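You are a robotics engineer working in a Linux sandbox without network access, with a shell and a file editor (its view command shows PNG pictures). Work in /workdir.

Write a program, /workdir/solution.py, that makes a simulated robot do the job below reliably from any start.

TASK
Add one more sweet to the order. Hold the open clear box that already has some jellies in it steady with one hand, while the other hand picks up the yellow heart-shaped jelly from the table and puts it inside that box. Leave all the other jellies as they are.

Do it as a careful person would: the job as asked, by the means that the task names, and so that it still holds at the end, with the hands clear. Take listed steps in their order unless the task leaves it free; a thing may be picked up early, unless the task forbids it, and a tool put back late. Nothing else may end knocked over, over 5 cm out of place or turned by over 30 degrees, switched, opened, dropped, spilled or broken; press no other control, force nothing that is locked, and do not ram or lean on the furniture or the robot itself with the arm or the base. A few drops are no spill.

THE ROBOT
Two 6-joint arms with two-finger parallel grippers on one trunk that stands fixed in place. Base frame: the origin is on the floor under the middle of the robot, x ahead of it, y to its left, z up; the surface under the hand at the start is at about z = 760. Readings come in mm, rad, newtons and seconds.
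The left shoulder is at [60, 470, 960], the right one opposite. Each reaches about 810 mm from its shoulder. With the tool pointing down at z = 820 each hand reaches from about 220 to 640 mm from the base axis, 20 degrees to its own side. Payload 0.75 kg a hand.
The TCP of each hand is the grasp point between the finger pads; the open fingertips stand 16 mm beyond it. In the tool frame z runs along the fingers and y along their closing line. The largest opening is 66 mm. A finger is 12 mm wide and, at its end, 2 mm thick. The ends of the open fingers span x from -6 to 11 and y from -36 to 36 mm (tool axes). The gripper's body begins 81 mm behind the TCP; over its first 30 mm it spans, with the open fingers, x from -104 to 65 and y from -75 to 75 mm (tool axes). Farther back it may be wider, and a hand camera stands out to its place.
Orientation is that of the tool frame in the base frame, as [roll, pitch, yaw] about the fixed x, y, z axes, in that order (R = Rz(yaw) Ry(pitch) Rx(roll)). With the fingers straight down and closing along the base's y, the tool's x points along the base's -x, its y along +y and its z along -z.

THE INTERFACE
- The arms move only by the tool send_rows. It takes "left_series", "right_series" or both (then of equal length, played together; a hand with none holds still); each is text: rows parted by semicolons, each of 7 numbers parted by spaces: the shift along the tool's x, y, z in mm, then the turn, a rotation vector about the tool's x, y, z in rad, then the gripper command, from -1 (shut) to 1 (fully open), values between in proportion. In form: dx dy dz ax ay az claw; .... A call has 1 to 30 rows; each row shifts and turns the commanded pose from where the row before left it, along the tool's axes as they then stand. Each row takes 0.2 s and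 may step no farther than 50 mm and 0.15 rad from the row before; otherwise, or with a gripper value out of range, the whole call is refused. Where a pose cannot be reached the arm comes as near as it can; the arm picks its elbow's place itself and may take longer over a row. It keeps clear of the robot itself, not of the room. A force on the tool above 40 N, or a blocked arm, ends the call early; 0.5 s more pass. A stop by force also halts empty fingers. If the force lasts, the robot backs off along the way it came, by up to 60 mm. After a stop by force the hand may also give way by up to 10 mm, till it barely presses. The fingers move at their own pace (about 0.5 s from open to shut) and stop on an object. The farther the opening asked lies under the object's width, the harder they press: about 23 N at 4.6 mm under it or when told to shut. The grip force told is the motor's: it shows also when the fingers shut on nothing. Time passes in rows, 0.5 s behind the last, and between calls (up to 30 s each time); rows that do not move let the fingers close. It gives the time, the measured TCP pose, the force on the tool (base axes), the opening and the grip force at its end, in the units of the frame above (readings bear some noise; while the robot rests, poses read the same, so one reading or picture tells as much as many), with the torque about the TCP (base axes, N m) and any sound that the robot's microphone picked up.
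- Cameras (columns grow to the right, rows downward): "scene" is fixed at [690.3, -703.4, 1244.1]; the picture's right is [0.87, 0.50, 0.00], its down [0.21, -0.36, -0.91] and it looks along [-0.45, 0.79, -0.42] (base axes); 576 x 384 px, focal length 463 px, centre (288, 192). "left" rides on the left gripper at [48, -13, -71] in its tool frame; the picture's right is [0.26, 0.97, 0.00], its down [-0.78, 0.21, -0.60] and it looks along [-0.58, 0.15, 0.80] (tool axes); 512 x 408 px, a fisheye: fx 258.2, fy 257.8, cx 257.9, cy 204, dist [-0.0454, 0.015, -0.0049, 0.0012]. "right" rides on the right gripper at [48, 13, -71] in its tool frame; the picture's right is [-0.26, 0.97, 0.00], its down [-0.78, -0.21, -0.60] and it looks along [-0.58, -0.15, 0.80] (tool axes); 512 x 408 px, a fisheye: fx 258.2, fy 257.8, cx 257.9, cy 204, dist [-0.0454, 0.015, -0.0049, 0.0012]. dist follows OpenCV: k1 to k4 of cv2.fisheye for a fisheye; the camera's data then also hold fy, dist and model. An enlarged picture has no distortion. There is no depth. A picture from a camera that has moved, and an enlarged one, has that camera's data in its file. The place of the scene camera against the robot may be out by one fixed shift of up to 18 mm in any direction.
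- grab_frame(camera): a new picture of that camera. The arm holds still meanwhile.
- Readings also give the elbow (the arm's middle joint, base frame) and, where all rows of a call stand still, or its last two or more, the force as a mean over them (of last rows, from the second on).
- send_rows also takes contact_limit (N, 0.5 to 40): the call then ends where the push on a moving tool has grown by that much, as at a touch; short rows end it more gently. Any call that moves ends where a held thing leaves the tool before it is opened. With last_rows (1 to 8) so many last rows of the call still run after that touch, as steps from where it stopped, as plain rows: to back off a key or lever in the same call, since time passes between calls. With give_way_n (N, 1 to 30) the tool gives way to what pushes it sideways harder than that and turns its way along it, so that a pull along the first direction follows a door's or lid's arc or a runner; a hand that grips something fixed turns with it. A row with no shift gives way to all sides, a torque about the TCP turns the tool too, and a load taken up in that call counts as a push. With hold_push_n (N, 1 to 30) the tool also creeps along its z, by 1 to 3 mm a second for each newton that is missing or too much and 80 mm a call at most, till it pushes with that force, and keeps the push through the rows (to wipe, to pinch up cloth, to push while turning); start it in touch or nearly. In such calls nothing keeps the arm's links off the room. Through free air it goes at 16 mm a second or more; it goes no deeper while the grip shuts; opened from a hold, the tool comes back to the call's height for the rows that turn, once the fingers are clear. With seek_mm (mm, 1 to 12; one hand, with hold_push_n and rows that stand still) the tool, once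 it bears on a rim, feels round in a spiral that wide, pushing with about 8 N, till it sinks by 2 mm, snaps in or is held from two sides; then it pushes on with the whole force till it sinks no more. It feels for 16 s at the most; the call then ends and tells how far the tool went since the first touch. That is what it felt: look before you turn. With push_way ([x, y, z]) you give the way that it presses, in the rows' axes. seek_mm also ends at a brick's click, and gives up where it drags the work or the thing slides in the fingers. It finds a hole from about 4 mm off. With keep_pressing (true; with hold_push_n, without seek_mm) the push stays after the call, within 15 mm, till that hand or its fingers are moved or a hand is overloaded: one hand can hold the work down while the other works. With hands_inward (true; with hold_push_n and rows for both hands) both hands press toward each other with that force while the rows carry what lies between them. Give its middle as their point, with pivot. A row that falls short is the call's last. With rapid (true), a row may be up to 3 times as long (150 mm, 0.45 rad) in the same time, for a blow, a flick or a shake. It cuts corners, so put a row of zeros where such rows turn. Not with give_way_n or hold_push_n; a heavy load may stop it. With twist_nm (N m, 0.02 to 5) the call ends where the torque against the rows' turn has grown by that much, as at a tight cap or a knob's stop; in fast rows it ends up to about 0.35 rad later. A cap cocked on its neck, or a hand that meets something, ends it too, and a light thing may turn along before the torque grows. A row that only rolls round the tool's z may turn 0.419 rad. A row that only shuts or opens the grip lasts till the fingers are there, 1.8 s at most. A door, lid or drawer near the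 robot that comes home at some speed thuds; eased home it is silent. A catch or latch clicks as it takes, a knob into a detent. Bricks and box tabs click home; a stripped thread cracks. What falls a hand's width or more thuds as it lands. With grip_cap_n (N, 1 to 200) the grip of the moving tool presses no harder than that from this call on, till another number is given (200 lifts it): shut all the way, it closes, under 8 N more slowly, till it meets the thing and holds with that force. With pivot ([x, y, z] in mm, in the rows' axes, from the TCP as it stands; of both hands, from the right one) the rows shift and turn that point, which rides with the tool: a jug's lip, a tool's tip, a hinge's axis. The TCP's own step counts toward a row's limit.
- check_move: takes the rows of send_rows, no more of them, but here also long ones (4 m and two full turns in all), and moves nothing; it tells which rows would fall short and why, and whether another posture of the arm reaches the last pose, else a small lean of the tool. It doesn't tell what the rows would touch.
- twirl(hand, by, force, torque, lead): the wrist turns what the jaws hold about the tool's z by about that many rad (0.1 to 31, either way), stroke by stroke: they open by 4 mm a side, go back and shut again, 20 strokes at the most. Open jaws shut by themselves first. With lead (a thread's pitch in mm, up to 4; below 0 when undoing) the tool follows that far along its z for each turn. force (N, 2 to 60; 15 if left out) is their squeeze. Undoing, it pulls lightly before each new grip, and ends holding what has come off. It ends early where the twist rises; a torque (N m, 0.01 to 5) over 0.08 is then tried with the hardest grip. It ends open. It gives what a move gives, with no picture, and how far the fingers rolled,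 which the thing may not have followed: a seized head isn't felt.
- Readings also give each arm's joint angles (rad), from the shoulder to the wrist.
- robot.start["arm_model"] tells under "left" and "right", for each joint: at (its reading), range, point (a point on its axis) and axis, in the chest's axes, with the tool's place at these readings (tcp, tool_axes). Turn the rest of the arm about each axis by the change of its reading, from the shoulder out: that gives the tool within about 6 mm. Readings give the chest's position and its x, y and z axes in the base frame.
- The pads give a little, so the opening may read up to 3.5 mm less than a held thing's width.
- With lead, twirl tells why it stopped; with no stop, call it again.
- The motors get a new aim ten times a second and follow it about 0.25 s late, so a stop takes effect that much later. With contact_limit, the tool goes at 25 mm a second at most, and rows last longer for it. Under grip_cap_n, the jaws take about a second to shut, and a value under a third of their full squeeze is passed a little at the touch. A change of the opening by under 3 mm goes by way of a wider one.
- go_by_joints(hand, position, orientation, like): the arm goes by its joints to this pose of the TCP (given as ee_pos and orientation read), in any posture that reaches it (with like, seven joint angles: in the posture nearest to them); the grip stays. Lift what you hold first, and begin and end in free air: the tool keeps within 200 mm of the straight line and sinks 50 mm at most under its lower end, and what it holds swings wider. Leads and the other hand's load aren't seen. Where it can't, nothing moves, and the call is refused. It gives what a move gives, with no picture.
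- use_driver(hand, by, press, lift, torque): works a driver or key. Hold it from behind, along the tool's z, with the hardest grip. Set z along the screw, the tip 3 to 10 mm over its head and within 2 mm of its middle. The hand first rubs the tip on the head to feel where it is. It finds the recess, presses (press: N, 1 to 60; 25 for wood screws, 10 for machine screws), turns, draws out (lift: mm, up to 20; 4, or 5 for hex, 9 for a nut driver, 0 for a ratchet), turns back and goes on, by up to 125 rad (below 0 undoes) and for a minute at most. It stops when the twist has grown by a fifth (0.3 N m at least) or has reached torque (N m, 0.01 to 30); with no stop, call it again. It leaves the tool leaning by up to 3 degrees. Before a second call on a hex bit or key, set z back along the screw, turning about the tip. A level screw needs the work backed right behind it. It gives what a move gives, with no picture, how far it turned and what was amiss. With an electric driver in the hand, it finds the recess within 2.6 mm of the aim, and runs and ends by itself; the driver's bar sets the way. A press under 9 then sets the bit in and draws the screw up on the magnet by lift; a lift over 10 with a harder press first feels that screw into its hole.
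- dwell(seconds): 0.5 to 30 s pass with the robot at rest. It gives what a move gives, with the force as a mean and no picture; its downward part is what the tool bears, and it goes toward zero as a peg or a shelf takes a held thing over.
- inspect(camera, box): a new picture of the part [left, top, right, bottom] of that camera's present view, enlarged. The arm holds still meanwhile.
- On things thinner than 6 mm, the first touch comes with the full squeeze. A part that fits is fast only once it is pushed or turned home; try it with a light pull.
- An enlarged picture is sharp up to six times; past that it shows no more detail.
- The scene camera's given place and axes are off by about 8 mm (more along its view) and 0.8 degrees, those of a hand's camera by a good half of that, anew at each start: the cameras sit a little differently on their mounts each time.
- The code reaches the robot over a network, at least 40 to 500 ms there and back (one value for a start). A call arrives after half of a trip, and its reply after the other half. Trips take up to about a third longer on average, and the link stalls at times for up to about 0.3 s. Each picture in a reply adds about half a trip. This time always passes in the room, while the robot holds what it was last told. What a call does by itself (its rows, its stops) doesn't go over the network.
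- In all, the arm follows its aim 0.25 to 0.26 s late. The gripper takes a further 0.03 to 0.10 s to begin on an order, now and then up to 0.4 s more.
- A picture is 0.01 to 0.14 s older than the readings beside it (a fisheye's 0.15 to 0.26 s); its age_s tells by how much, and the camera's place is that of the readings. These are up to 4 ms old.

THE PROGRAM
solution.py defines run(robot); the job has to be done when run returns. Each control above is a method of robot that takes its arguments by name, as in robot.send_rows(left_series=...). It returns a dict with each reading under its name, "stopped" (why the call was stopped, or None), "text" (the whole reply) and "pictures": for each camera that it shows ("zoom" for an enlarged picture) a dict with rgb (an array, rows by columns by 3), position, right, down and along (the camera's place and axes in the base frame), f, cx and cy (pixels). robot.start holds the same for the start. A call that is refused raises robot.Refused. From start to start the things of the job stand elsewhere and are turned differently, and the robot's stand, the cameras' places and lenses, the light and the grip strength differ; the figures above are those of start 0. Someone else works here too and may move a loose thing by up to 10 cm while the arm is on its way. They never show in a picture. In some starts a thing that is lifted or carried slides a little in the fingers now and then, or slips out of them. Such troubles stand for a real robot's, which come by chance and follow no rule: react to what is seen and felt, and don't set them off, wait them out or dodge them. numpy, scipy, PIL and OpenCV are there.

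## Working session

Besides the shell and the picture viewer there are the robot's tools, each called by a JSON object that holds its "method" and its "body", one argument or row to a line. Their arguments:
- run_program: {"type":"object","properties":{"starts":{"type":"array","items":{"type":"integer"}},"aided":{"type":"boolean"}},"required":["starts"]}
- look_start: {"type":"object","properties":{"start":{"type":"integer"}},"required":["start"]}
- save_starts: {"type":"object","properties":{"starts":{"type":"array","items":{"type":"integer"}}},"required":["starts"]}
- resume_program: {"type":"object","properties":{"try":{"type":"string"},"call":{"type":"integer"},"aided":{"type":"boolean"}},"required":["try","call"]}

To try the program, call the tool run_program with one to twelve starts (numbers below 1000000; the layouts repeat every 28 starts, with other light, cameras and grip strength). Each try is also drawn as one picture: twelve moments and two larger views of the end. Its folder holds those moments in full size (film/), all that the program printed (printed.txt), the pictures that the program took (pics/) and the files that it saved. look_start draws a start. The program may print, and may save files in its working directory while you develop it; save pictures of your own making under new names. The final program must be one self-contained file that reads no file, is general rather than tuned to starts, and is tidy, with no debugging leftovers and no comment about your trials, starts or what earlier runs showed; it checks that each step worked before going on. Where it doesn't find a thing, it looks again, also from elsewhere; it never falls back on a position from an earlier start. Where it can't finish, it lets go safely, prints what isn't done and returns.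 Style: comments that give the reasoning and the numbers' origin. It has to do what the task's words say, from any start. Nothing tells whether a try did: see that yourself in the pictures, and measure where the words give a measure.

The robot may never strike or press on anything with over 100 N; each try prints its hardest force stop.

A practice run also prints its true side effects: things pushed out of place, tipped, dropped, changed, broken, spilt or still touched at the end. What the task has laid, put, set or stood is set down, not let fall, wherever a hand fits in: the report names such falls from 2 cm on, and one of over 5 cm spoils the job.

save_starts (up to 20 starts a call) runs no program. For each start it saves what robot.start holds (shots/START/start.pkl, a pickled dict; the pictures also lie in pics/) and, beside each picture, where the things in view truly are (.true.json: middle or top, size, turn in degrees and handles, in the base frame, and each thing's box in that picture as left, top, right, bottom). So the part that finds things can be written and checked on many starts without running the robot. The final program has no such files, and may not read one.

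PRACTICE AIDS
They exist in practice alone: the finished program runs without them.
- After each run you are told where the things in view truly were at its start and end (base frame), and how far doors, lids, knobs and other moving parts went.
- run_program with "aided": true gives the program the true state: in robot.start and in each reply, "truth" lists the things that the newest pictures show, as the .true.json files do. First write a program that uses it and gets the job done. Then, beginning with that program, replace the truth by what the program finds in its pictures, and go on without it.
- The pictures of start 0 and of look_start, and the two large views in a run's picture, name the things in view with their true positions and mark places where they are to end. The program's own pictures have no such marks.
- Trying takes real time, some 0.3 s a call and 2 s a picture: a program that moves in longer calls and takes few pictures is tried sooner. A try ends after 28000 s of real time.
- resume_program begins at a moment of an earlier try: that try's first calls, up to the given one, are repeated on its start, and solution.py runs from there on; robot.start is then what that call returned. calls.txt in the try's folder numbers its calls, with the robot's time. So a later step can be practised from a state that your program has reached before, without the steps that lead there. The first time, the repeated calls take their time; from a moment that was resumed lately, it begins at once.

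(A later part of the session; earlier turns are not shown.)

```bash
    shift, _, agreement = max(fits, key=lambda fit: fit[2])
    dbg('mount', arm.side, shift, agreement)
    return shift, agreement


# ---------------------------------------------------------------- the box

BOX_RINGS = np.array([box_ring(RIM_OUTER, RIM_TOP - 0.5), box_ring(RIM_OUTER, RIM_SKIRT),
                      box_ring(BOX_FOOT, 1.0)])
FLOOR_STEP = 2
FLOOR_GRID = lattice(80, 110, FLOOR_STEP, 12.0)  # at half a jelly's height


def fit_rim(view, guess, rough):
    """(place, tilt, agreement) from the box's rim, or None. The box stands level, so its rim
    also shows the tilt of the hand against its readings."""
    def outline(x):
        return view.silhouette(BOX_RINGS, x[:4], [x[4], x[5], 0])

    def contrast(inside, outside):  # the milky rim is bluer than the cloth round it
        return (inside - outside) * (inside > 100) / 12

    # A first fit allows the 6 degrees that readings may be off; later ones only their drift.
    spread = np.array([25, 25, 6, 0.15, 0.06, 0.06] if rough else [3, 3, 3, 0.02, 0.02, 0.02])
    windows = (16, 12, 8, 5, 3, 3) if rough else (20, 12, 6, 3, 3)
    x, seen, agreement = snap(view, view.rgb[..., 2], contrast, outline,
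                              np.r_[guess, view.tilt[:2]], spread, windows, 2.0)
    dbg('box', x[:3], np.degrees(x[3:]), seen, agreement)
    # An outline that has caught only two of the four walls agrees by about a half.
    if agreement < 0.55 or seen < (0.5 if rough else 0.15):
        return None
    return x[:4], np.r_[x[4:], 0], agreement


def floor_picture(view, box, tilt=None):
    return view.colours(to_base(box, FLOOR_GRID), tilt)


def hue_slope(top):
    """How fast the colour changes, whatever the brightness."""
    shade = np.log(top + 20)
    return length(gradient(shade - shade.mean(2, keepdims=True)))


def bare_floor(top):
    """The free cells between the picker's end of the box and the first jellies. The floor is
    pale and smooth, where jellies are coloured, ribbed and over 24 mm wide."""
    shade = np.log(top + 20)
    marks = (length(gradient(shade)) > 0.08) | (hue_slope(top) > 0.04) | (np.ptp(shade, 2) > 0.4)
    marks = cv2.morphologyEx(marks.astype(np.uint8), cv2.MORPH_CLOSE, disc(2))
    free = np.isfinite(top[..., 0]) & ~patches(ndimage.binary_fill_holes(marks), 6)
    return np.minimum.accumulate(free[::-1])[::-1]


def changed_area(before, now):
    """The most mm2 whose colour differs between two floor pictures, in any square of the heart's
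    size. Brightness counts only a fifth, so that shadows don't; the two may be a cell apart."""
    shades = np.log([before + 20, now + 20])
    before, now = shades - 0.8 * shades.mean(3, keepdims=True)
    now -= np.nanmedian(now - before, (0, 1))
    change = np.min([length(now - np.roll(before, (down, right), (0, 1)))
                     for down in (-1, 0, 1) for right in (-1, 0, 1)], 0)
    changed = (change > 0.1) & (FLOOR_GRID[..., 1] > -60)  # the holding hand shows at the far end
    return ndimage.uniform_filter(changed * 42.0 ** 2, 42 // FLOOR_STEP, mode="constant").max()


def find_box(view, expected=None):
    """Search a view for the open box; with an expected place, only near it and so turned."""
    grid = lattice(400, 500, 4, 0.0) + [*view.origin[:2], TABLE + RIM_TOP]
    yaws, allowed = np.radians(np.arange(0, 180, 5)), abs(grid[..., 1]) < 400  # between the arms
    if expected is not None:
        yaws = expected[3] + np.radians(np.arange(-20, 21, 5))
        allowed = length(grid[..., :2] - expected[:2]) < 100
    blue = view.colours(grid)[..., 2:]
    fits = [fit_rim(view, guess, rough=True)
            for guess in best_matches(blue, grid, 10, BOX_RINGS[0], yaws, 5, allowed)]
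    for box, tilt, agreement in sorted(filter(None, fits), key=lambda fit: -fit[2]):
        # Jellies mottle some 0.4 of the open box's floor; a lid of one colour leaves under 0.25.
        floor = floor_picture(view, box, tilt)
        dbg('free', box[:3], (hue_slope(floor) > 0.025).sum() / np.isfinite(floor[..., 0]).sum())
        if (hue_slope(floor) > 0.025).sum() > 0.28 * np.isfinite(floor[..., 0]).sum():
            return box, tilt, agreement
    return None


# ---------------------------------------------------------------- the heart

def heart_features(rgb):
    """Two channels that outline the heart. Its yellow top and its pale lower layers are alike
    in the first, and far from the green cloth; the shading tells it from yellow print."""
    red, green, blue = np.moveaxis(rgb + 10, -1, 0)
    return np.stack([np.log((red + 0.4 * blue) / green), 0.4 * np.log(red + green)], -1)


def yellow(rgb):
    red, green, blue = np.moveaxis(rgb, -1, 0)
    return (red > 0.93 * green) & (red < 1.35 * green) & (blue < 0.75 * green)


def lilac(rgb):
    red, green, blue = np.moveaxis(rgb, -1, 0)
    return (np.minimum(red, blue) > 1.02 * green) & (red < 1.25 * blue)


def white(rgb):
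    return rgb.min(-1) > np.maximum(0.75 * rgb.max(-1), 110)


class FlatHeart:
    """The heart lying on a face. It is narrowest, 38 mm, with one pad on a flat flank and one on
    the opposite lobe; a grip is the middle between the pads and the tool's yaw, in its axes."""
    rings = np.array([heart_ring(1.0, 0.0), heart_ring(15.3, 1.25), heart_ring(19.9, 2.55)])
    grips = [(np.array([-0.8, y, 11.0]), np.radians(yaw))
             for y, yaw in ((-2.9, 135), (2.9, -135), (-2.9, -45), (2.9, 45))]
    yaws = np.radians(np.arange(0, 360, 15))

    def __init__(self, either_face):
        self.either_face = either_face  # whether the white underside may be up

    def candidates(self, view, allowed):
        """Likely places in a wide view; allowed(points) says where to consider."""
        grid = lattice(300, 300, 2, 12.0) + [*view.origin[:2], TABLE]
        top = view.colours(grid)
        share = blur(yellow(top) | (white(top) & self.either_face), 4)
        places = []
        for place in best_matches(heart_features(top), grid, 0.04, self.rings[0], self.yaws, 40,
                                  weight=allowed(grid) * share * (share > 0.3)):
            if all(length(place[:2] - other[:2]) > 30 for other in places):
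                places.append(place)
        return places[:4]

    def fit(self, view, guess):
        """The place of a heart within 30 mm of the guess in a close view, or None."""
        grid = lattice(52, 52, 1, 12.0) + guess[:3]
        features = heart_features(view.rgb)
        per_mm = view.lens["f"] / length(view.origin - guess[:3])
        top = view.sample(blur(features, per_mm / 3), view.project(grid))

        def outline(place):
            return view.silhouette(self.rings, place)

        def contrast(inside, outside):
            return length(inside - outside) / 0.035

        fits = [snap(view, features, contrast, outline, np.array([x, y, guess[2], yaw]),
                     np.array([5, 5, 3, 0.3]), per_mm * np.array([4, 3, 2, 2]), 1.3 * per_mm)
                for x, y, _, yaw in best_matches(top, grid, 0.03, self.rings[0], self.yaws, 4)]
        place, seen, agreement = max(fits, key=lambda fit: fit[1] * fit[2], default=(guess, 0, 0))
        dbg('heart', place[:3], np.degrees(place[3]), seen, agreement, np.array([100*f[2] for f in fits]))
        # The heart's outline agrees by 0.7 and more, print on the cloth by 0.5 at most.
        return place if seen > 0.7 and agreement > 0.6 else None


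class StandingHeart:
    """The heart on its edge, as it may land after a slip, with its faces toward its own x. From
    above, its lilac middle layer is then a stripe some 35 mm long, beside the yellow one. It is
    gripped by its faces, as the camera then looks along the stripe."""
    rings = np.array([box_ring((10, 20, 3), z) for z in (1.0, 30.0)])
    grips = [(11 * UP, yaw) for yaw in np.radians([90, -90])]
    height = 28.0  # of the stripe, on average

    def stripes(self, view, middle, radius):
        """(place, width) of each lilac stripe of about that length which a view shows whole."""
        grid = lattice(radius, radius, 1, self.height) + middle
        top = view.colours(grid)
        labels, _ = ndimage.label(patches(lilac(top), 1))
        cut_off = labels[~ndimage.binary_erosion(np.isfinite(top[..., 0]), iterations=2)]
        for label in np.setdiff1d(np.flatnonzero(np.bincount(labels.ravel()) > 80), [0, *cut_off]):
            points = grid[labels == label][:, :2]
            variances, directions = np.linalg.eigh(np.cov(points.T))
            width, extent = np.sqrt(12 * variances)  # the sides of a rectangle so spread
            if width < 22 and 18 < extent < 55:
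                yield np.r_[points.mean(0), middle[2], np.arctan2(*directions[::-1, 0])], width

    def candidates(self, view, allowed):
        for place, width in self.stripes(view, [*view.origin[:2], TABLE], 250):
            beside = to_base(place, lattice(1, 12, 2, self.height) * [width / 2 + 3, 1, 1])
            if allowed(place[:3]) and yellow(view.colours(beside)).mean(0).max() > 0.5:
                yield place

    def fit(self, view, guess):
        for place, _ in self.stripes(view, guess[:3], 60):
            if length(place[:2] - guess[:2]) < 25:
                place[3] = guess[3] + wrap(2 * (place[3] - guess[3])) / 2  # either way round
                dbg('band', place[:2], np.degrees(place[3]))
                return place
        return None


EOF
cat > src/c_arm.py <<'EOF'
# ---------------------------------------------------------------- the arms

HAND_LENGTH = 200.0  # wrist to TCP, from the arm model
OPEN = 66.0
# Shoulder to wrist is 606 mm at full stretch. Beyond about 590 the elbow's friction reads as
# a force near the 40 N at which the robot stops, so farther places are reached by leaning.
REACH = 588.0
# The wrist bends by 126 degrees and rolls by 175 either way; 12 are left for corrections.
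BEND_RANGE, ROLL_RANGE = np.radians([114, 163])
# Half the angle by which friction lets each joint trail its aim, taken on the low side.
SLACK = np.radians([0.1, 0.8, 0.25, 0.0, 0.1, 0.0])


def pointing_down(yaw):
    return turn(yaw * UP) @ np.diag([-1.0, 1.0, -1.0])


def corner(side, other_side, opposite):
    """The angle between two sides of a triangle."""
    cosine = (side ** 2 + other_side ** 2 - opposite ** 2) / (2 * side * other_side)
    return np.arccos(np.clip(cosine, -1, 1))


def lean_into_reach(axes, to_shoulder, from_wrist, reach):
    """Lean tool axes toward the shoulder, about a point on the tool's axis that lies
    `from_wrist` ahead of the wrist, by just as much as brings the wrist within reach."""
    allowed = corner(length(to_shoulder), from_wrist, reach)
    lean = np.maximum(np.arccos(-(unit(to_shoulder) @ axes[:, 2])) - allowed, 0)
    return turn(unit(np.cross(to_shoulder, axes[:, 2])) * lean[..., None]) @ axes


class Arm:
    """One arm with its camera. Poses given to it and told by it are corrected ones: the
    readings, turned about the wrist by the tilt that its pictures of the box have shown."""

    def __init__(self, robot, side):
        self.robot, self.side = robot, side
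        joints = np.array(robot.start["arm_model"][side]["point"]) + robot.start["chest position"]
        self.shoulder = joints[1]
        self.upper, self.fore = length(np.diff(joints[[1, 3, 5]], axis=0))
        self.mount, self.tilt = np.zeros(3), np.zeros(3)
        self.box = None  # the box's place as this arm sees it
        self.opening, self.reach = OPEN, REACH
        self.read(robot.start)
        self.reset_aim()

    def read(self, reply):
        self.read_tcp = np.array(reply[self.side + "_ee_pos"], float)
        self.read_axes = Rotation.from_euler("xyz", reply[self.side + "_orientation"]).as_matrix()
        self.wrist = self.read_tcp - HAND_LENGTH * self.read_axes[:, 2]
        self.gap = reply[self.side + "_finger_gap"]

    def reset_aim(self):
        """Take the commanded pose to be the measured one, as the robot does after a stop."""
        self.aim, self.slack = self.angles(self.read_tcp, self.read_axes), np.zeros(6)

    @property
    def axes(self):
        return turn(self.tilt) @ self.read_axes

    @property
    def tcp(self):
        return self.wrist + HAND_LENGTH * self.axes[:, 2]

    def angles(self, tcp, axes):
        """Waist, shoulder (from upright), elbow (from straight) and the three wrist angles."""
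        x, y, z = wrist = tcp - HAND_LENGTH * axes[:, 2] - self.shoulder
        waist = np.arctan2(y, x)
        shoulder = np.arctan2(np.hypot(x, y), z) - corner(self.upper, length(wrist), self.fore)
        elbow = np.pi - corner(self.upper, self.fore, length(wrist))
        forearm = Rotation.from_euler("ZY", [waist, shoulder + elbow])
        hand = forearm.inv() * Rotation.from_matrix(axes)
        return np.r_[waist, shoulder, elbow, hand.as_euler("ZYZ")]

    def pose(self, angles):
        """The TCP and the tool axes at these angles."""
        upper_arm = Rotation.from_euler("ZY", angles[:2])
        forearm = upper_arm * Rotation.from_euler("Y", angles[2])
        axes = (forearm * Rotation.from_euler("ZYZ", angles[3:])).as_matrix()
        wrist = self.shoulder + upper_arm.apply(self.upper * UP) + forearm.apply(self.fore * UP)
        return wrist + HAND_LENGTH * axes[:, 2], axes

    def reaching(self, point, axes, ahead=0.0):
        """The pose nearest to these axes that has the point `ahead` of the TCP."""
        # Near full stretch a few mm of reach take a big swing of the elbow, which upsets the
        # height. So there the lean makes up the difference, and the elbow only turns slightly
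        # along with the shoulder: that way the two joints' friction cancels in the force read.
        climb = (point - self.tcp - ahead * self.axes[:, 2])[2]
        reach = length(self.wrist - self.shoulder) + 0.02 * climb
        reach = reach if -6 < reach - self.reach < 3 else self.reach
        axes = lean_into_reach(axes, self.shoulder - point, HAND_LENGTH + ahead, reach)
        return point - ahead * axes[:, 2], axes

    def send(self, rows, **options):
        """Play rows of shift and turn; tells whether they ran as told."""
        claw = 2 * self.opening / OPEN - 1
        for first in range(0, len(rows), 30):
            series = ";".join(" ".join("%.5f" % value for value in (*row, claw))
                              for row in rows[first:first + 30])
            reply = self.robot.send_rows(**{self.side + "_series": series}, **options)
            self.read(reply)
            if reply["stopped"] or "out of reach" in reply["text"]:
                dbg('STOP', reply["stopped"] or reply["text"][-200:])
                self.reset_aim()
                self.reach = max(self.reach - 3, REACH - 12)  # in case it was the elbow's friction
                return False
        return True

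    def move(self, tcp, axes, pace):
        """One straight move, `pace` mm a row. A joint that reverses is first sent through its
        slack; else it would stand still while the others swing the hand off its line."""
        read_axes = turn(self.tilt).T @ axes
        way = tcp + HAND_LENGTH * (read_axes - axes)[:, 2] - self.read_tcp
        start = self.angles(self.read_tcp, self.read_axes)
        swing = self.angles(self.read_tcp + way, read_axes) - start
        count = 1 + int(max(length(way) / pace, abs(swing).sum() / 0.09))  # of 0.15 rad allowed
        rows, last = [], start
        for share in np.arange(1, count + 1) / count:
            now = self.angles(self.read_tcp + share * way, self.pose(start + share * swing)[1])
            slack = np.clip(self.slack + 6 * (now - last), -SLACK, SLACK)
            aim = self.aim + now - last + slack - self.slack
            (old_tcp, old_axes), (new_tcp, new_axes) = self.pose(self.aim), self.pose(aim)
            rows.append([*(new_tcp - old_tcp) @ old_axes,
                         *Rotation.from_matrix(old_axes.T @ new_axes).as_rotvec()])
            self.aim, self.slack, last = aim, slack, now
        return self.send(rows + [np.zeros(6)] * 2)  # pictures are up to 0.26 s old: come to rest

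    def go(self, tcp, axes, pace=20.0, tolerance=8.0):
        """Move, and make up what the soft joints fall short by; False if the robot stopped it."""
        for _ in range(3):
            if not self.move(tcp, axes, pace):
                return False
            dbg(' go', self.side, tcp, self.tcp - tcp, 'reach %.1f' % np.linalg.norm(self.wrist - self.shoulder), self.gap)
            if length(self.tcp - tcp) < tolerance:
                break
        return True

    def hover(self, point, yaw, distance):
        """Point at something from this far above, as near to the yaw as the wrist can roll."""
        x, y, _ = point - self.shoulder
        yaw = np.clip(yaw, np.arctan2(y, x) - ROLL_RANGE, np.arctan2(y, x) + ROLL_RANGE)
        self.go(*self.reaching(np.array(point), pointing_down(yaw), distance), tolerance=20)

    def approach(self, tcp, axes, rise):
        """One stage of a way down, `rise` over its end: the lower, the slower and more exact.
        The joints stick and slip by some 3 mm, so a smaller miss isn't worth correcting."""
        return self.go(tcp, axes, pace=6 + rise / 12, tolerance=4.5 + rise / 20)

    def rise_to(self, height):
        """Go straight up; nothing may move sideways until this has worked."""
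        for _ in range(6):
            if self.tcp[2] > height - 10:
                return
            self.go(*self.reaching(np.r_[self.tcp[:2], height], self.axes), pace=12)
        raise Unfinished(f"the {self.side} hand can't rise")

    def set_fingers(self, opening, **options):
        self.opening = opening
        self.send([np.zeros(6)] * 6, **options)  # under a force cap they take a good second
        dbg('fingers', self.side, self.gap)

    def picture(self):
        return self.robot.grab_frame(camera=self.side)["pictures"][self.side]

    def look(self):
        return View(self.picture(), self)

    def look_closely(self, view, point, radius):
        """An enlarged view round a point; `view` is a wide one from the present pose."""
        height, width = view.hidden.shape
        half = min(view.lens["f"] * radius / length(view.origin - point), 150)
        column, row = np.clip(view.project(point), half, [width - half, height - half])
        frame = [int(column - half), int(row - half), int(column + half), int(row + half)]
        return View(self.robot.inspect(camera=self.side, box=frame)["pictures"]["zoom"], self)


EOF
cat > src/d_plan.py <<'EOF'
# ---------------------------------------------------------------- where the hand fits

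GRIP_DEPTH = 12.0  # the heart's middle beyond the TCP: the fingertips end 7 mm over the table
RELEASE_GAP = 46.0  # frees the heart by 4 mm a side


def hand_points(gap):
    """Points on the fingers and the underside of the gripper, in tool axes."""
    faces = [(2.5, 0, 20, 76, -73),  # middle x, y, half sizes, z: the fingers' rail,
             (56, -13, 12, 12, -70),  # the hand's camera,
             (-30, 0, 8, 12, -87), (-86, 0, 24, 24, -97)]  # a bracket and what it carries
    parts = [finger_points(gap, -1), finger_points(gap, 1)]
    parts += [lattice(half_x, half_y, 8, z) + [x, y, 0] for x, y, half_x, half_y, z in faces]
    return np.vstack([part.reshape(-1, 3) for part in parts])


def held_points(lie, heart, tcp, axes):
    """The heart's points in tool axes, once the closing fingers have centred it."""
    points = (to_base(heart, lie.rings[:, ::5].reshape(-1, 3)) - tcp) @ axes
    return points - [0, (points[:, 1].min() + points[:, 1].max()) / 2, 0]


def beyond_wall(points):
    """How far points (box axes) lie outside the box's sloping inner wall; inside is negative."""
    half_x, half_y, radius = (np.interp(points[..., 2], [0, RIM_TOP], sizes)
                              for sizes in zip(BOX_FOOT, RIM_INNER))
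    x, y = abs(points[..., 0]) - half_x + radius, abs(points[..., 1]) - half_y + radius
    return np.hypot(np.maximum(x, 0), np.maximum(y, 0)) + np.minimum(np.maximum(x, y), 0) - radius


def distance_to(taken, grid, points):
    """Level distance from points to the cells of a grid that are taken; inside is negative."""
    step = grid[0, 1, 0] - grid[0, 0, 0]
    if not taken.any():
        return np.full(points.shape[:-1], 1000.0)
    distance = np.where(taken, 0.5 - ndimage.distance_transform_edt(taken),
                        ndimage.distance_transform_edt(~taken) - 0.5)
    column, row, _ = np.moveaxis((points - grid[0, 0]) / step, -1, 0)
    return step * ndimage.map_coordinates(distance, [row, column], order=1, mode="nearest")


def plan_setting_down(free, shoulder, reach, heart):
    """The best tool pose for letting go, in box axes: (point GRIP_DEPTH ahead, axes, clearance).
    `heart` holds the heart's points in tool axes.

    The fingers close across the box with the camera away from the shoulder, as that is the
    only way that the hand can lean toward the shoulder without its camera meeting the rim.
    """
    body = np.vstack([heart, hand_points(RELEASE_GAP)]) - GRIP_DEPTH * UP
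    fingers = body[:, 2] > -80
    spots = FLOOR_GRID[:, ::2].reshape(-1, 3)
    spots = spots[(distance_to(~free, FLOOR_GRID, spots) > 12) & (beyond_wall(spots) < -20)]
    if not len(spots):
        raise Unfinished("the box has no free floor for it")
    plans = []
    for drop in (2, 5, 8, 11):  # the heart's lowest point over the floor as the fingers open
        for yaw, roll in np.radians([(yaw, roll) for yaw in (86, 90, 94) for roll in (-8, 0, 8)]):
            upright = pointing_down(yaw) @ turn([roll, 0, 0])
            middles = spots.copy()
            for _ in range(2):  # a leaning heart hangs lower, which in turn changes the lean
                axes = lean_into_reach(upright, shoulder - middles, HAND_LENGTH + GRIP_DEPTH, reach)
                middles[:, 2] = FLOOR_TOP + drop - (axes[:, 2] @ body[:len(heart)].T).min(1)
            points = middles[:, None] + body @ axes.transpose(0, 2, 1)
            # The wall counts as 30 mm thick, so that it can't pass between the hand's points.
            wall = np.maximum(abs(beyond_wall(points) - 15) - 15, points[..., 2] - RIM_TOP - 1)
            low = points[:, points[..., 2].min(0) < STACK_TOP + 20]
            jellies = np.maximum(distance_to(~free, FLOOR_GRID, low), low[..., 2] - STACK_TOP)
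            jellies[:, len(heart):] -= 3  # a finger could topple a stack: it keeps farther off
            rooms = np.array([wall[:, fingers].min(1), wall[:, ~fingers].min(1), jellies.min(1)])
            # The hand is steered to about 3 mm. Less room than that is worth a few mm of drop.
            risk = np.exp(-rooms / 3).sum(0) + 0.12 * drop + 0.5 * abs(roll)
            best = risk.argmin()
            plans.append((risk[best], middles[best], axes[best], rooms[:, best].min()))
    return min(plans, key=lambda plan: plan[0])[1:]


def tall_things(views, grid):
    """The cells of a grid at rim height that may be taken: no view shows cloth behind them.
    Boxes are milky, cloth has little blue; nearer to the robot than all cloth, the table ends."""
    clear = np.zeros(grid.shape[:2], bool)
    for view in views:
        top = view.colours(grid)
        cloth = top[..., 2] < 0.65 * top.max(2)
        clear |= cloth | (grid[..., 0] < grid[0, cloth.any(0).argmax(), 0])
    return cv2.morphologyEx((~clear).astype(np.uint8), cv2.MORPH_OPEN, disc(6)) > 0


def plan_grip(arm, lie, heart, views):
    """(point, tool axes, clearance) of the best grip, in the heart's axes. First the hand must
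    keep off the boxes; next the heart should jut out little on the camera's side, where the
    jellies will be; last, the wrist should be rolled the way that it will be over the box."""
    grid = lattice(160, 160, 4, RIM_TOP) + [*heart[:2], TABLE]
    tall = tall_things(views, grid) | (beyond_wall(to_local(arm.box, grid)) < 10)
    steps = 8 * np.vstack([np.eye(3), -np.eye(3)])
    away = distance_to(tall, grid, heart[:3] + steps) @ steps
    grips = []
    for lean in np.radians([0, 10, 20]):  # the hand leans away from a box only where it has to
        for point, yaw in lie.grips:
            axes = turn(lean * unit(np.cross(UP, away))) @ pointing_down(heart[3] + yaw)
            point = point + OPEN / 2 * abs(axes[2, 1]) * UP  # keeps the lower tip off the table
            tcp, reached = arm.reaching(to_base(heart, point), axes, GRIP_DEPTH)
            *_, bend, roll = arm.angles(tcp, reached)
            if bend < BEND_RANGE and abs(roll) < ROLL_RANGE:
                points = tcp + hand_points(OPEN) @ reached.T
                above = points[:, 2] - heart[2] - LID_TOP
                room = np.maximum(distance_to(tall, grid, points), above).min()
                jut = held_points(lie, heart, tcp, reached)[:, 0].max()
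                merit = min(room, 20) + min(room, 0) - jut + roll
                grips.append((merit, point, turn(-heart[3] * UP) @ axes, room))
                dbg('grip', np.degrees(lean), np.degrees(roll), room, jut)
        _, point, axes, room = max(grips, key=lambda grip: grip[0])
        if room > 0:
            break
    return point, axes, room


EOF
cat > src/e_job.py <<'EOF'
# ---------------------------------------------------------------- the job

CLEAR = TABLE + 160  # TCP height at which fingers and heart pass 25 mm over every box
BOX_GRIP, HEART_GRIP = 15, 4  # N: firm on the wall, gentle on the jelly


class Job:
    def __init__(self, robot):
        self.robot = robot
        self.picker, self.holder = Arm(robot, "left"), Arm(robot, "right")
        self.home = None  # the holder's pose when it first took hold of the box
        self.free = None  # free cells of the box's floor before the heart goes in
        self.before = None  # how that floor looked from the picker
        self.spot = None  # the heart's middle and the tool axes for setting it down, in box axes
        self.taken = None  # the picker's pose when it last gripped the heart
        self.held = None  # the heart's points in tool axes, from that grip
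        self.lost = None  # the picker's place when the heart last left it

    def calibrate(self):
        """Find each camera's place on its mount. Where the fingertips show badly, as against
        the dark floor, hold them over the table instead."""
        for arm in (self.picker, self.holder):
            fits = [calibrate_mount(arm, self.robot.start["pictures"][arm.side])]
            for x, yaw in ((400, 0.0), (330, 0.0), (420, 0.8), (420, -0.8)):
                if fits[-1][1] < 0.85:
                    arm.rise_to(CLEAR)
                    arm.hover([x, arm.shoulder[1] / 2, TABLE], yaw, 240)
                    fits.append(calibrate_mount(arm, arm.picture()))
            arm.mount, agreement = max(fits, key=lambda fit: fit[1])
            if agreement < 0.5:
                raise Unfinished(f"the {arm.side} camera doesn't show its fingertips")

    # ---- finding the box

    def accept_box(self, arm, view, fit):
        """Take a fit of the rim as this arm's knowledge, with the box's y toward the picker."""
        box, tilt, _ = fit
        if to_local(box, self.picker.shoulder)[1] < 0:
            box[3] += np.pi
        box[3] = wrap(box[3])
        arm.box = box
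        arm.tilt = view.tilt = tilt

    def track_box(self, arm):
        """Fit the rim again from the present pose; False if the box is no longer there."""
        view = arm.look()
        fit = fit_rim(view, arm.box, rough=False)
        if fit is None or length(fit[0][:3] - arm.box[:3]) > 15:
            return False
        self.accept_box(arm, view, fit)
        return True

    def view_box(self, arm, side):
        """Look at the whole box from above, between the fingers, with the camera over the box's
        end on this side (1: toward the picker). Gives the view, or None."""
        for distance in (210, 180, 240):
            point = to_base(arm.box, [0, 20 * side, RIM_TOP])
            arm.hover(point, arm.box[3] - np.pi + side * np.pi / 2, distance)
            view = arm.look()
            fit = find_box(view, arm.box)
            if fit is not None:
                self.accept_box(arm, view, fit)
                if fit[2] > 0.68:  # from here the rim agrees by about 0.8
                    return view
        return None

    def search_box(self):
        """Find the box with the holding hand: from where it is, then from posts over the table."""
        arm = self.holder
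        for post in (None, (400, -150), (450, -300), (450, -50), (330, -250)):
            if post is not None:
                arm.hover([*post, TABLE], 0.0, 330)
            view = arm.look()
            fit = find_box(view)
            if fit is not None:
                self.accept_box(arm, view, fit)
                view = self.view_box(arm, 1)
                if view is not None:
                    return view
        raise Unfinished("the open box wasn't found")

    # ---- holding the box

    def hold_pose(self, rise):
        """Astride the long wall on the holder's side, well away from the picker's end, with the
        fingertips 20 mm under the rim."""
        arm = self.holder
        side = np.sign(to_local(arm.box, arm.shoulder)[0])
        point = to_base(arm.box, [side * (RIM_INNER[0] + 1), -55, RIM_TOP - 4 + rise])
        return arm.reaching(point, pointing_down(arm.box[3] - np.pi / 2))

    def hold_box(self):
        """See to it that the wall is pinched, looking again at each stage of the way down."""
        arm = self.holder
        if self.box_is_held():
            return
        self.stand_by(self.picker)
        for _ in range(4):
            if arm.opening < OPEN:
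                arm.set_fingers(OPEN)
            arm.rise_to(CLEAR)
            view = self.search_box()
            self.free = bare_floor(floor_picture(view, arm.box))
            if all(arm.approach(*self.hold_pose(rise), rise) and self.track_box(arm)
                   for rise in (130, 65, 30, 0)):
                arm.set_fingers(20)
                arm.set_fingers(0, grip_cap_n=BOX_GRIP)
                if self.box_is_held():
                    self.home = self.home or (arm.tcp, arm.axes)
                    self.bear_down()
                    return
        raise Unfinished("the box's wall couldn't be gripped")

    def box_is_held(self):
        """The rim keeps the shut fingers about 8 mm apart."""
        if self.holder.opening > 0:
            return False
        self.holder.read(self.robot.dwell(seconds=0.5))
        return 3 < self.holder.gap < 14

    def bear_down(self):
        """A soft arm creeps on the way it last went, so end by easing the box onto the table."""
        self.holder.move(self.holder.tcp - 2 * UP, self.holder.axes, pace=1)

    def slide_box(self, goal):
        """Slide the held box over the table at 40 mm/s; slower, it judders and jellies creep."""
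        tcp, axes = self.home
        if self.holder.go(np.r_[goal[:2], tcp[2]], axes, pace=8):
            self.bear_down()
        elif self.box_is_held():
            raise Unfinished("the box doesn't slide")
        self.hold_box()

    def return_box(self):
        """Slide the box back to its place, if it has been drawn nearer."""
        for _ in range(3):
            if self.home is None or length(self.holder.tcp - self.home[0]) < 15:
                return
            self.hold_box()
            self.slide_box(self.home[0])
        raise Unfinished("it doesn't follow the hand")

    # ---- the room in the box

    def view_floor(self):
        view = self.view_box(self.picker, -1)
        if view is None:
            raise Unfinished("the picking hand doesn't see the box")
        return floor_picture(view, self.picker.box)

    def survey_floor(self):
        """Look into the box with the picking hand, and see that it can get at the free floor."""
        self.picker.box = self.holder.box.copy()
        point, yaw = FlatHeart.grips[0]
        heart = held_points(FlatHeart, np.zeros(4), point + GRIP_DEPTH * UP, pointing_down(yaw))
        for _ in range(3):
            self.before = self.view_floor()
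            self.free |= bare_floor(self.before)
            if self.plan_spot(heart) > -2:  # the clearances are taken some mm on the safe side
                return
            self.draw_box_nearer(heart)
        raise Unfinished("the free part of the box is out of reach")

    def plan_spot(self, heart, shift=0.0):
        """Choose the spot for the heart (its points in tool axes), were the box so shifted;
        gives the clearance there."""
        arm = self.picker
        shoulder = to_local(arm.box, arm.shoulder - shift)
        *self.spot, room = plan_setting_down(self.free, shoulder, arm.reach - 1, heart)
        dbg('plan', self.spot[0], np.degrees(Rotation.from_matrix(self.spot[1] @ pointing_down(0)).as_euler('xyz')), room, heart.min(0), heart.max(0))
        return room

    def draw_box_nearer(self, heart):
        """Far off, the picker leans too much to fit in: slide the box by as little as will do."""
        arm = self.picker
        way = unit((arm.shoulder - arm.box[:3]) * [1, 1, 0])
        for shift in np.outer(np.arange(20, 170, 10), way):
            if self.plan_spot(heart, shift) > 0:
                self.slide_box(self.holder.tcp + shift)
                arm.box[:3] += shift
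                break
        self.plan_spot(heart)

    def heart_in_box(self):
        """Flat, the heart covers 1200 mm2 of the floor; on its edge, about half of that."""
        dbg('new area', changed_area(self.before, self.view_floor())) if 0 else 0  # DEV
        return changed_area(self.before, self.view_floor()) > 300

    # ---- taking the heart

    def on_table(self, points):
        """Places outside the order box that the picker can get at."""
        outside = beyond_wall(to_local(self.picker.box, points)) > 8
        return outside & (length((points - self.picker.shoulder)[..., :2]) < 700)

    def search_heart(self):
        """Scan the picker's side of the table from posts about a view's width apart, then from
        them again with the camera turned: (the heart's lie, its place, the views) or None."""
        arm, views = self.picker, []
        posts = [(400, 150), (330, 60), (430, 280), (520, 150), (300, 250), (560, 330)]
        lies = [FlatHeart(either_face=False)]
        if self.lost is not None:  # it has fallen there, and may lie any way up
            posts.insert(0, self.lost[:2])
            lies = [FlatHeart(either_face=True), StandingHeart()]
        for yaw in arm.box[3] - np.radians([270, 180]):
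            for post in posts:
                arm.hover([*post, TABLE], yaw, 260)
                view = arm.look()
                views.append(view)
                for lie in lies:
                    for guess in lie.candidates(view, self.on_table):
                        heart = lie.fit(arm.look_closely(view, guess[:3] + 12 * UP, 60), guess)
                        if heart is not None:
                            return lie, heart, views
        return None

    def pick_heart(self, lie, heart, views):
        """One go at taking the heart. It may be moved meanwhile, so look at each stage."""
        arm = self.picker
        # Two more views, from other sides, show how near the boxes stand to it.
        for shift, yaw in (([40, -30, 0], -2.0), ([0, 0, 0], -0.6)):
            arm.hover(heart[:3] + shift, yaw, 230)
            views.append(arm.look())
        point, axes, room = plan_grip(arm, lie, heart, views)
        if room < -12:  # more than the margin that the boxes are given
            return False
        for rise in (140, 60, 25, 0):
            above = to_base(heart, point - rise * axes[:, 2])
            goal = arm.reaching(above, turn(heart[3] * UP) @ axes, GRIP_DEPTH)
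            seen = lie.fit(arm.look(), heart) if arm.approach(*goal, rise) else None
            # From farther off a place is known less well; beyond these bounds it has changed.
            if (seen is None or length(seen[:3] - heart[:3]) > 6 + rise / 5
                    or abs(wrap(seen[3] - heart[3])) > 0.25 + rise / 500):
                return False
            heart = seen
        off = (to_base(heart, point) - arm.tcp) @ arm.axes - GRIP_DEPTH * UP
        dbg('grip off', off)
        if np.any(abs(off) > [5, 7, 5]):  # about half a pad's width
            return False
        self.taken = arm.tcp, arm.axes
        self.held = held_points(lie, heart, *self.taken)
        arm.set_fingers(0, grip_cap_n=HEART_GRIP)
        return self.heart_is_held()

    def heart_is_held(self):
        """Told to shut, the fingers stay apart by the heart's width or thickness."""
        return self.picker.opening == 0 and 5 < self.picker.gap < 45

    # ---- setting it down

    def spot_pose(self, rise):
        """The pose with the heart this high over its spot. The way in slants by a third of the
        lean, which shares the room gained higher up between the rim and the jellies."""
        arm = self.picker
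        middle, axes = self.spot
        point = to_base(arm.box, middle + rise * unit(2 * UP - axes[:, 2]))
        return arm.reaching(point, turn(arm.box[3] * UP) @ axes, GRIP_DEPTH)

    def lower_heart(self):
        """Carry the heart over the rim and down to its spot; tells whether it is there."""
        arm = self.picker
        for rise in (135, 100, 65, 30, 0):
            if not (arm.approach(*self.spot_pose(rise), rise) and self.heart_is_held()):
                return False
            # Deep in the box the camera loses the rim; until then the box has to be in sight.
            in_sight = rise > 50 and self.track_box(arm)
            if rise > 80 and not in_sight:
                return False
        return length(self.spot_pose(0)[0] - arm.tcp) < 7

    def set_heart_down(self):
        """Put the held heart on the box's floor; False if it is lost on the way."""
        arm = self.picker
        for attempt in range(5):
            arm.rise_to(CLEAR)
            arm.set_fingers(0)  # had it slipped out, they would now shut fully
            if not self.heart_is_held():
                return False
            self.hold_box()
            if attempt > 0:
                self.view_box(arm, -1)  # the box may stand elsewhere by now
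            if self.plan_spot(self.held) < -4:
                self.draw_box_nearer(self.held)
            if self.lower_heart():
                dbg('release at', to_local(arm.box, arm.tcp + arm.axes @ (GRIP_DEPTH * UP)))
                arm.set_fingers(RELEASE_GAP)
                away = turn(arm.box[3] * UP) @ [0, -6, 50]  # up, and a little off the near wall
                arm.go(*arm.reaching(arm.tcp + away, arm.axes), pace=6, tolerance=20)
                return True
        raise Unfinished("it couldn't be lowered to the box's floor")

    def put_heart_in(self):
        """Find, take and set down the heart; start over where it is moved or slips."""
        arm = self.picker
        for _ in range(8):
            found = self.search_heart()
            if found is None:
                if self.lost is None or not self.heart_in_box():
                    raise Unfinished("it wasn't found on the table")
                print("The heart is in the box, but it slipped from the fingers and fell there.")
                return
            picked = self.pick_heart(*found)
            set_down = picked and self.set_heart_down()
            if picked:
                self.lost = arm.tcp
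            else:
                arm.set_fingers(OPEN)
            arm.rise_to(CLEAR)
            arm.opening = OPEN
            if set_down and self.heart_in_box():
                return
        raise Unfinished("it couldn't be picked up and carried over")

    def put_heart_back(self):
        """If the heart is still in the hand, set it down where it was taken from."""
        arm = self.picker
        if self.heart_is_held():
            tcp, axes = self.taken
            arm.rise_to(CLEAR)
            for rise in (140, 40, 2):
                arm.approach(tcp + rise * UP, axes, rise)
            if arm.tcp[2] > tcp[2] + 15:
                raise Unfinished("the hand can't get down to the table")
            arm.set_fingers(OPEN)

    # ---- the whole

    def stand_by(self, arm):
        """Rise and wait on the arm's own side."""
        arm.rise_to(CLEAR)
        arm.hover([340, arm.shoulder[1] / 2, TABLE], 0.0, 270)

    def release_box(self):
        self.holder.set_fingers(RELEASE_GAP)
        self.stand_by(self.holder)

    def work(self):
        self.calibrate()
        self.hold_box()
        self.survey_floor()
        self.put_heart_in()


def run(robot):
    job = Job(robot)
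    # The steps after the first leave things safe and tidy, however that one has ended.
    for step, undone in ((job.work, "the heart is not in the box"),
                         (job.put_heart_back, "the heart is still in the hand"),
                         (lambda: job.stand_by(job.picker), "the picking hand is not clear"),
                         (job.return_box, "the box is not back in its place"),
                         (job.release_box, "the holding hand is not clear")):
        try:
            step()
        except (Unfinished, robot.Refused) as trouble:
            print(f"Not done: {undone}, because {trouble}.")
EOF
sed -i "/dbg('new area', changed_area/d" src/e_job.py
cat >> dev/wrap.py <<'EOF'

_ca = changed_area
def changed_area(a, b):
    r = _ca(a, b); dbg('new area', r); return r
EOF
sh dev/final.sh; awk 'length>100{print FILENAME":"FNR": "length": "$0}' solution.py
(cat src/[a-e]_*.py; echo "FRAC=(0.3,0.8)"; cat dev/inject.py dev/wrap.py) > solution.py; python -c "import solution"
```

```text
 1075  6653 51955 solution.py
```

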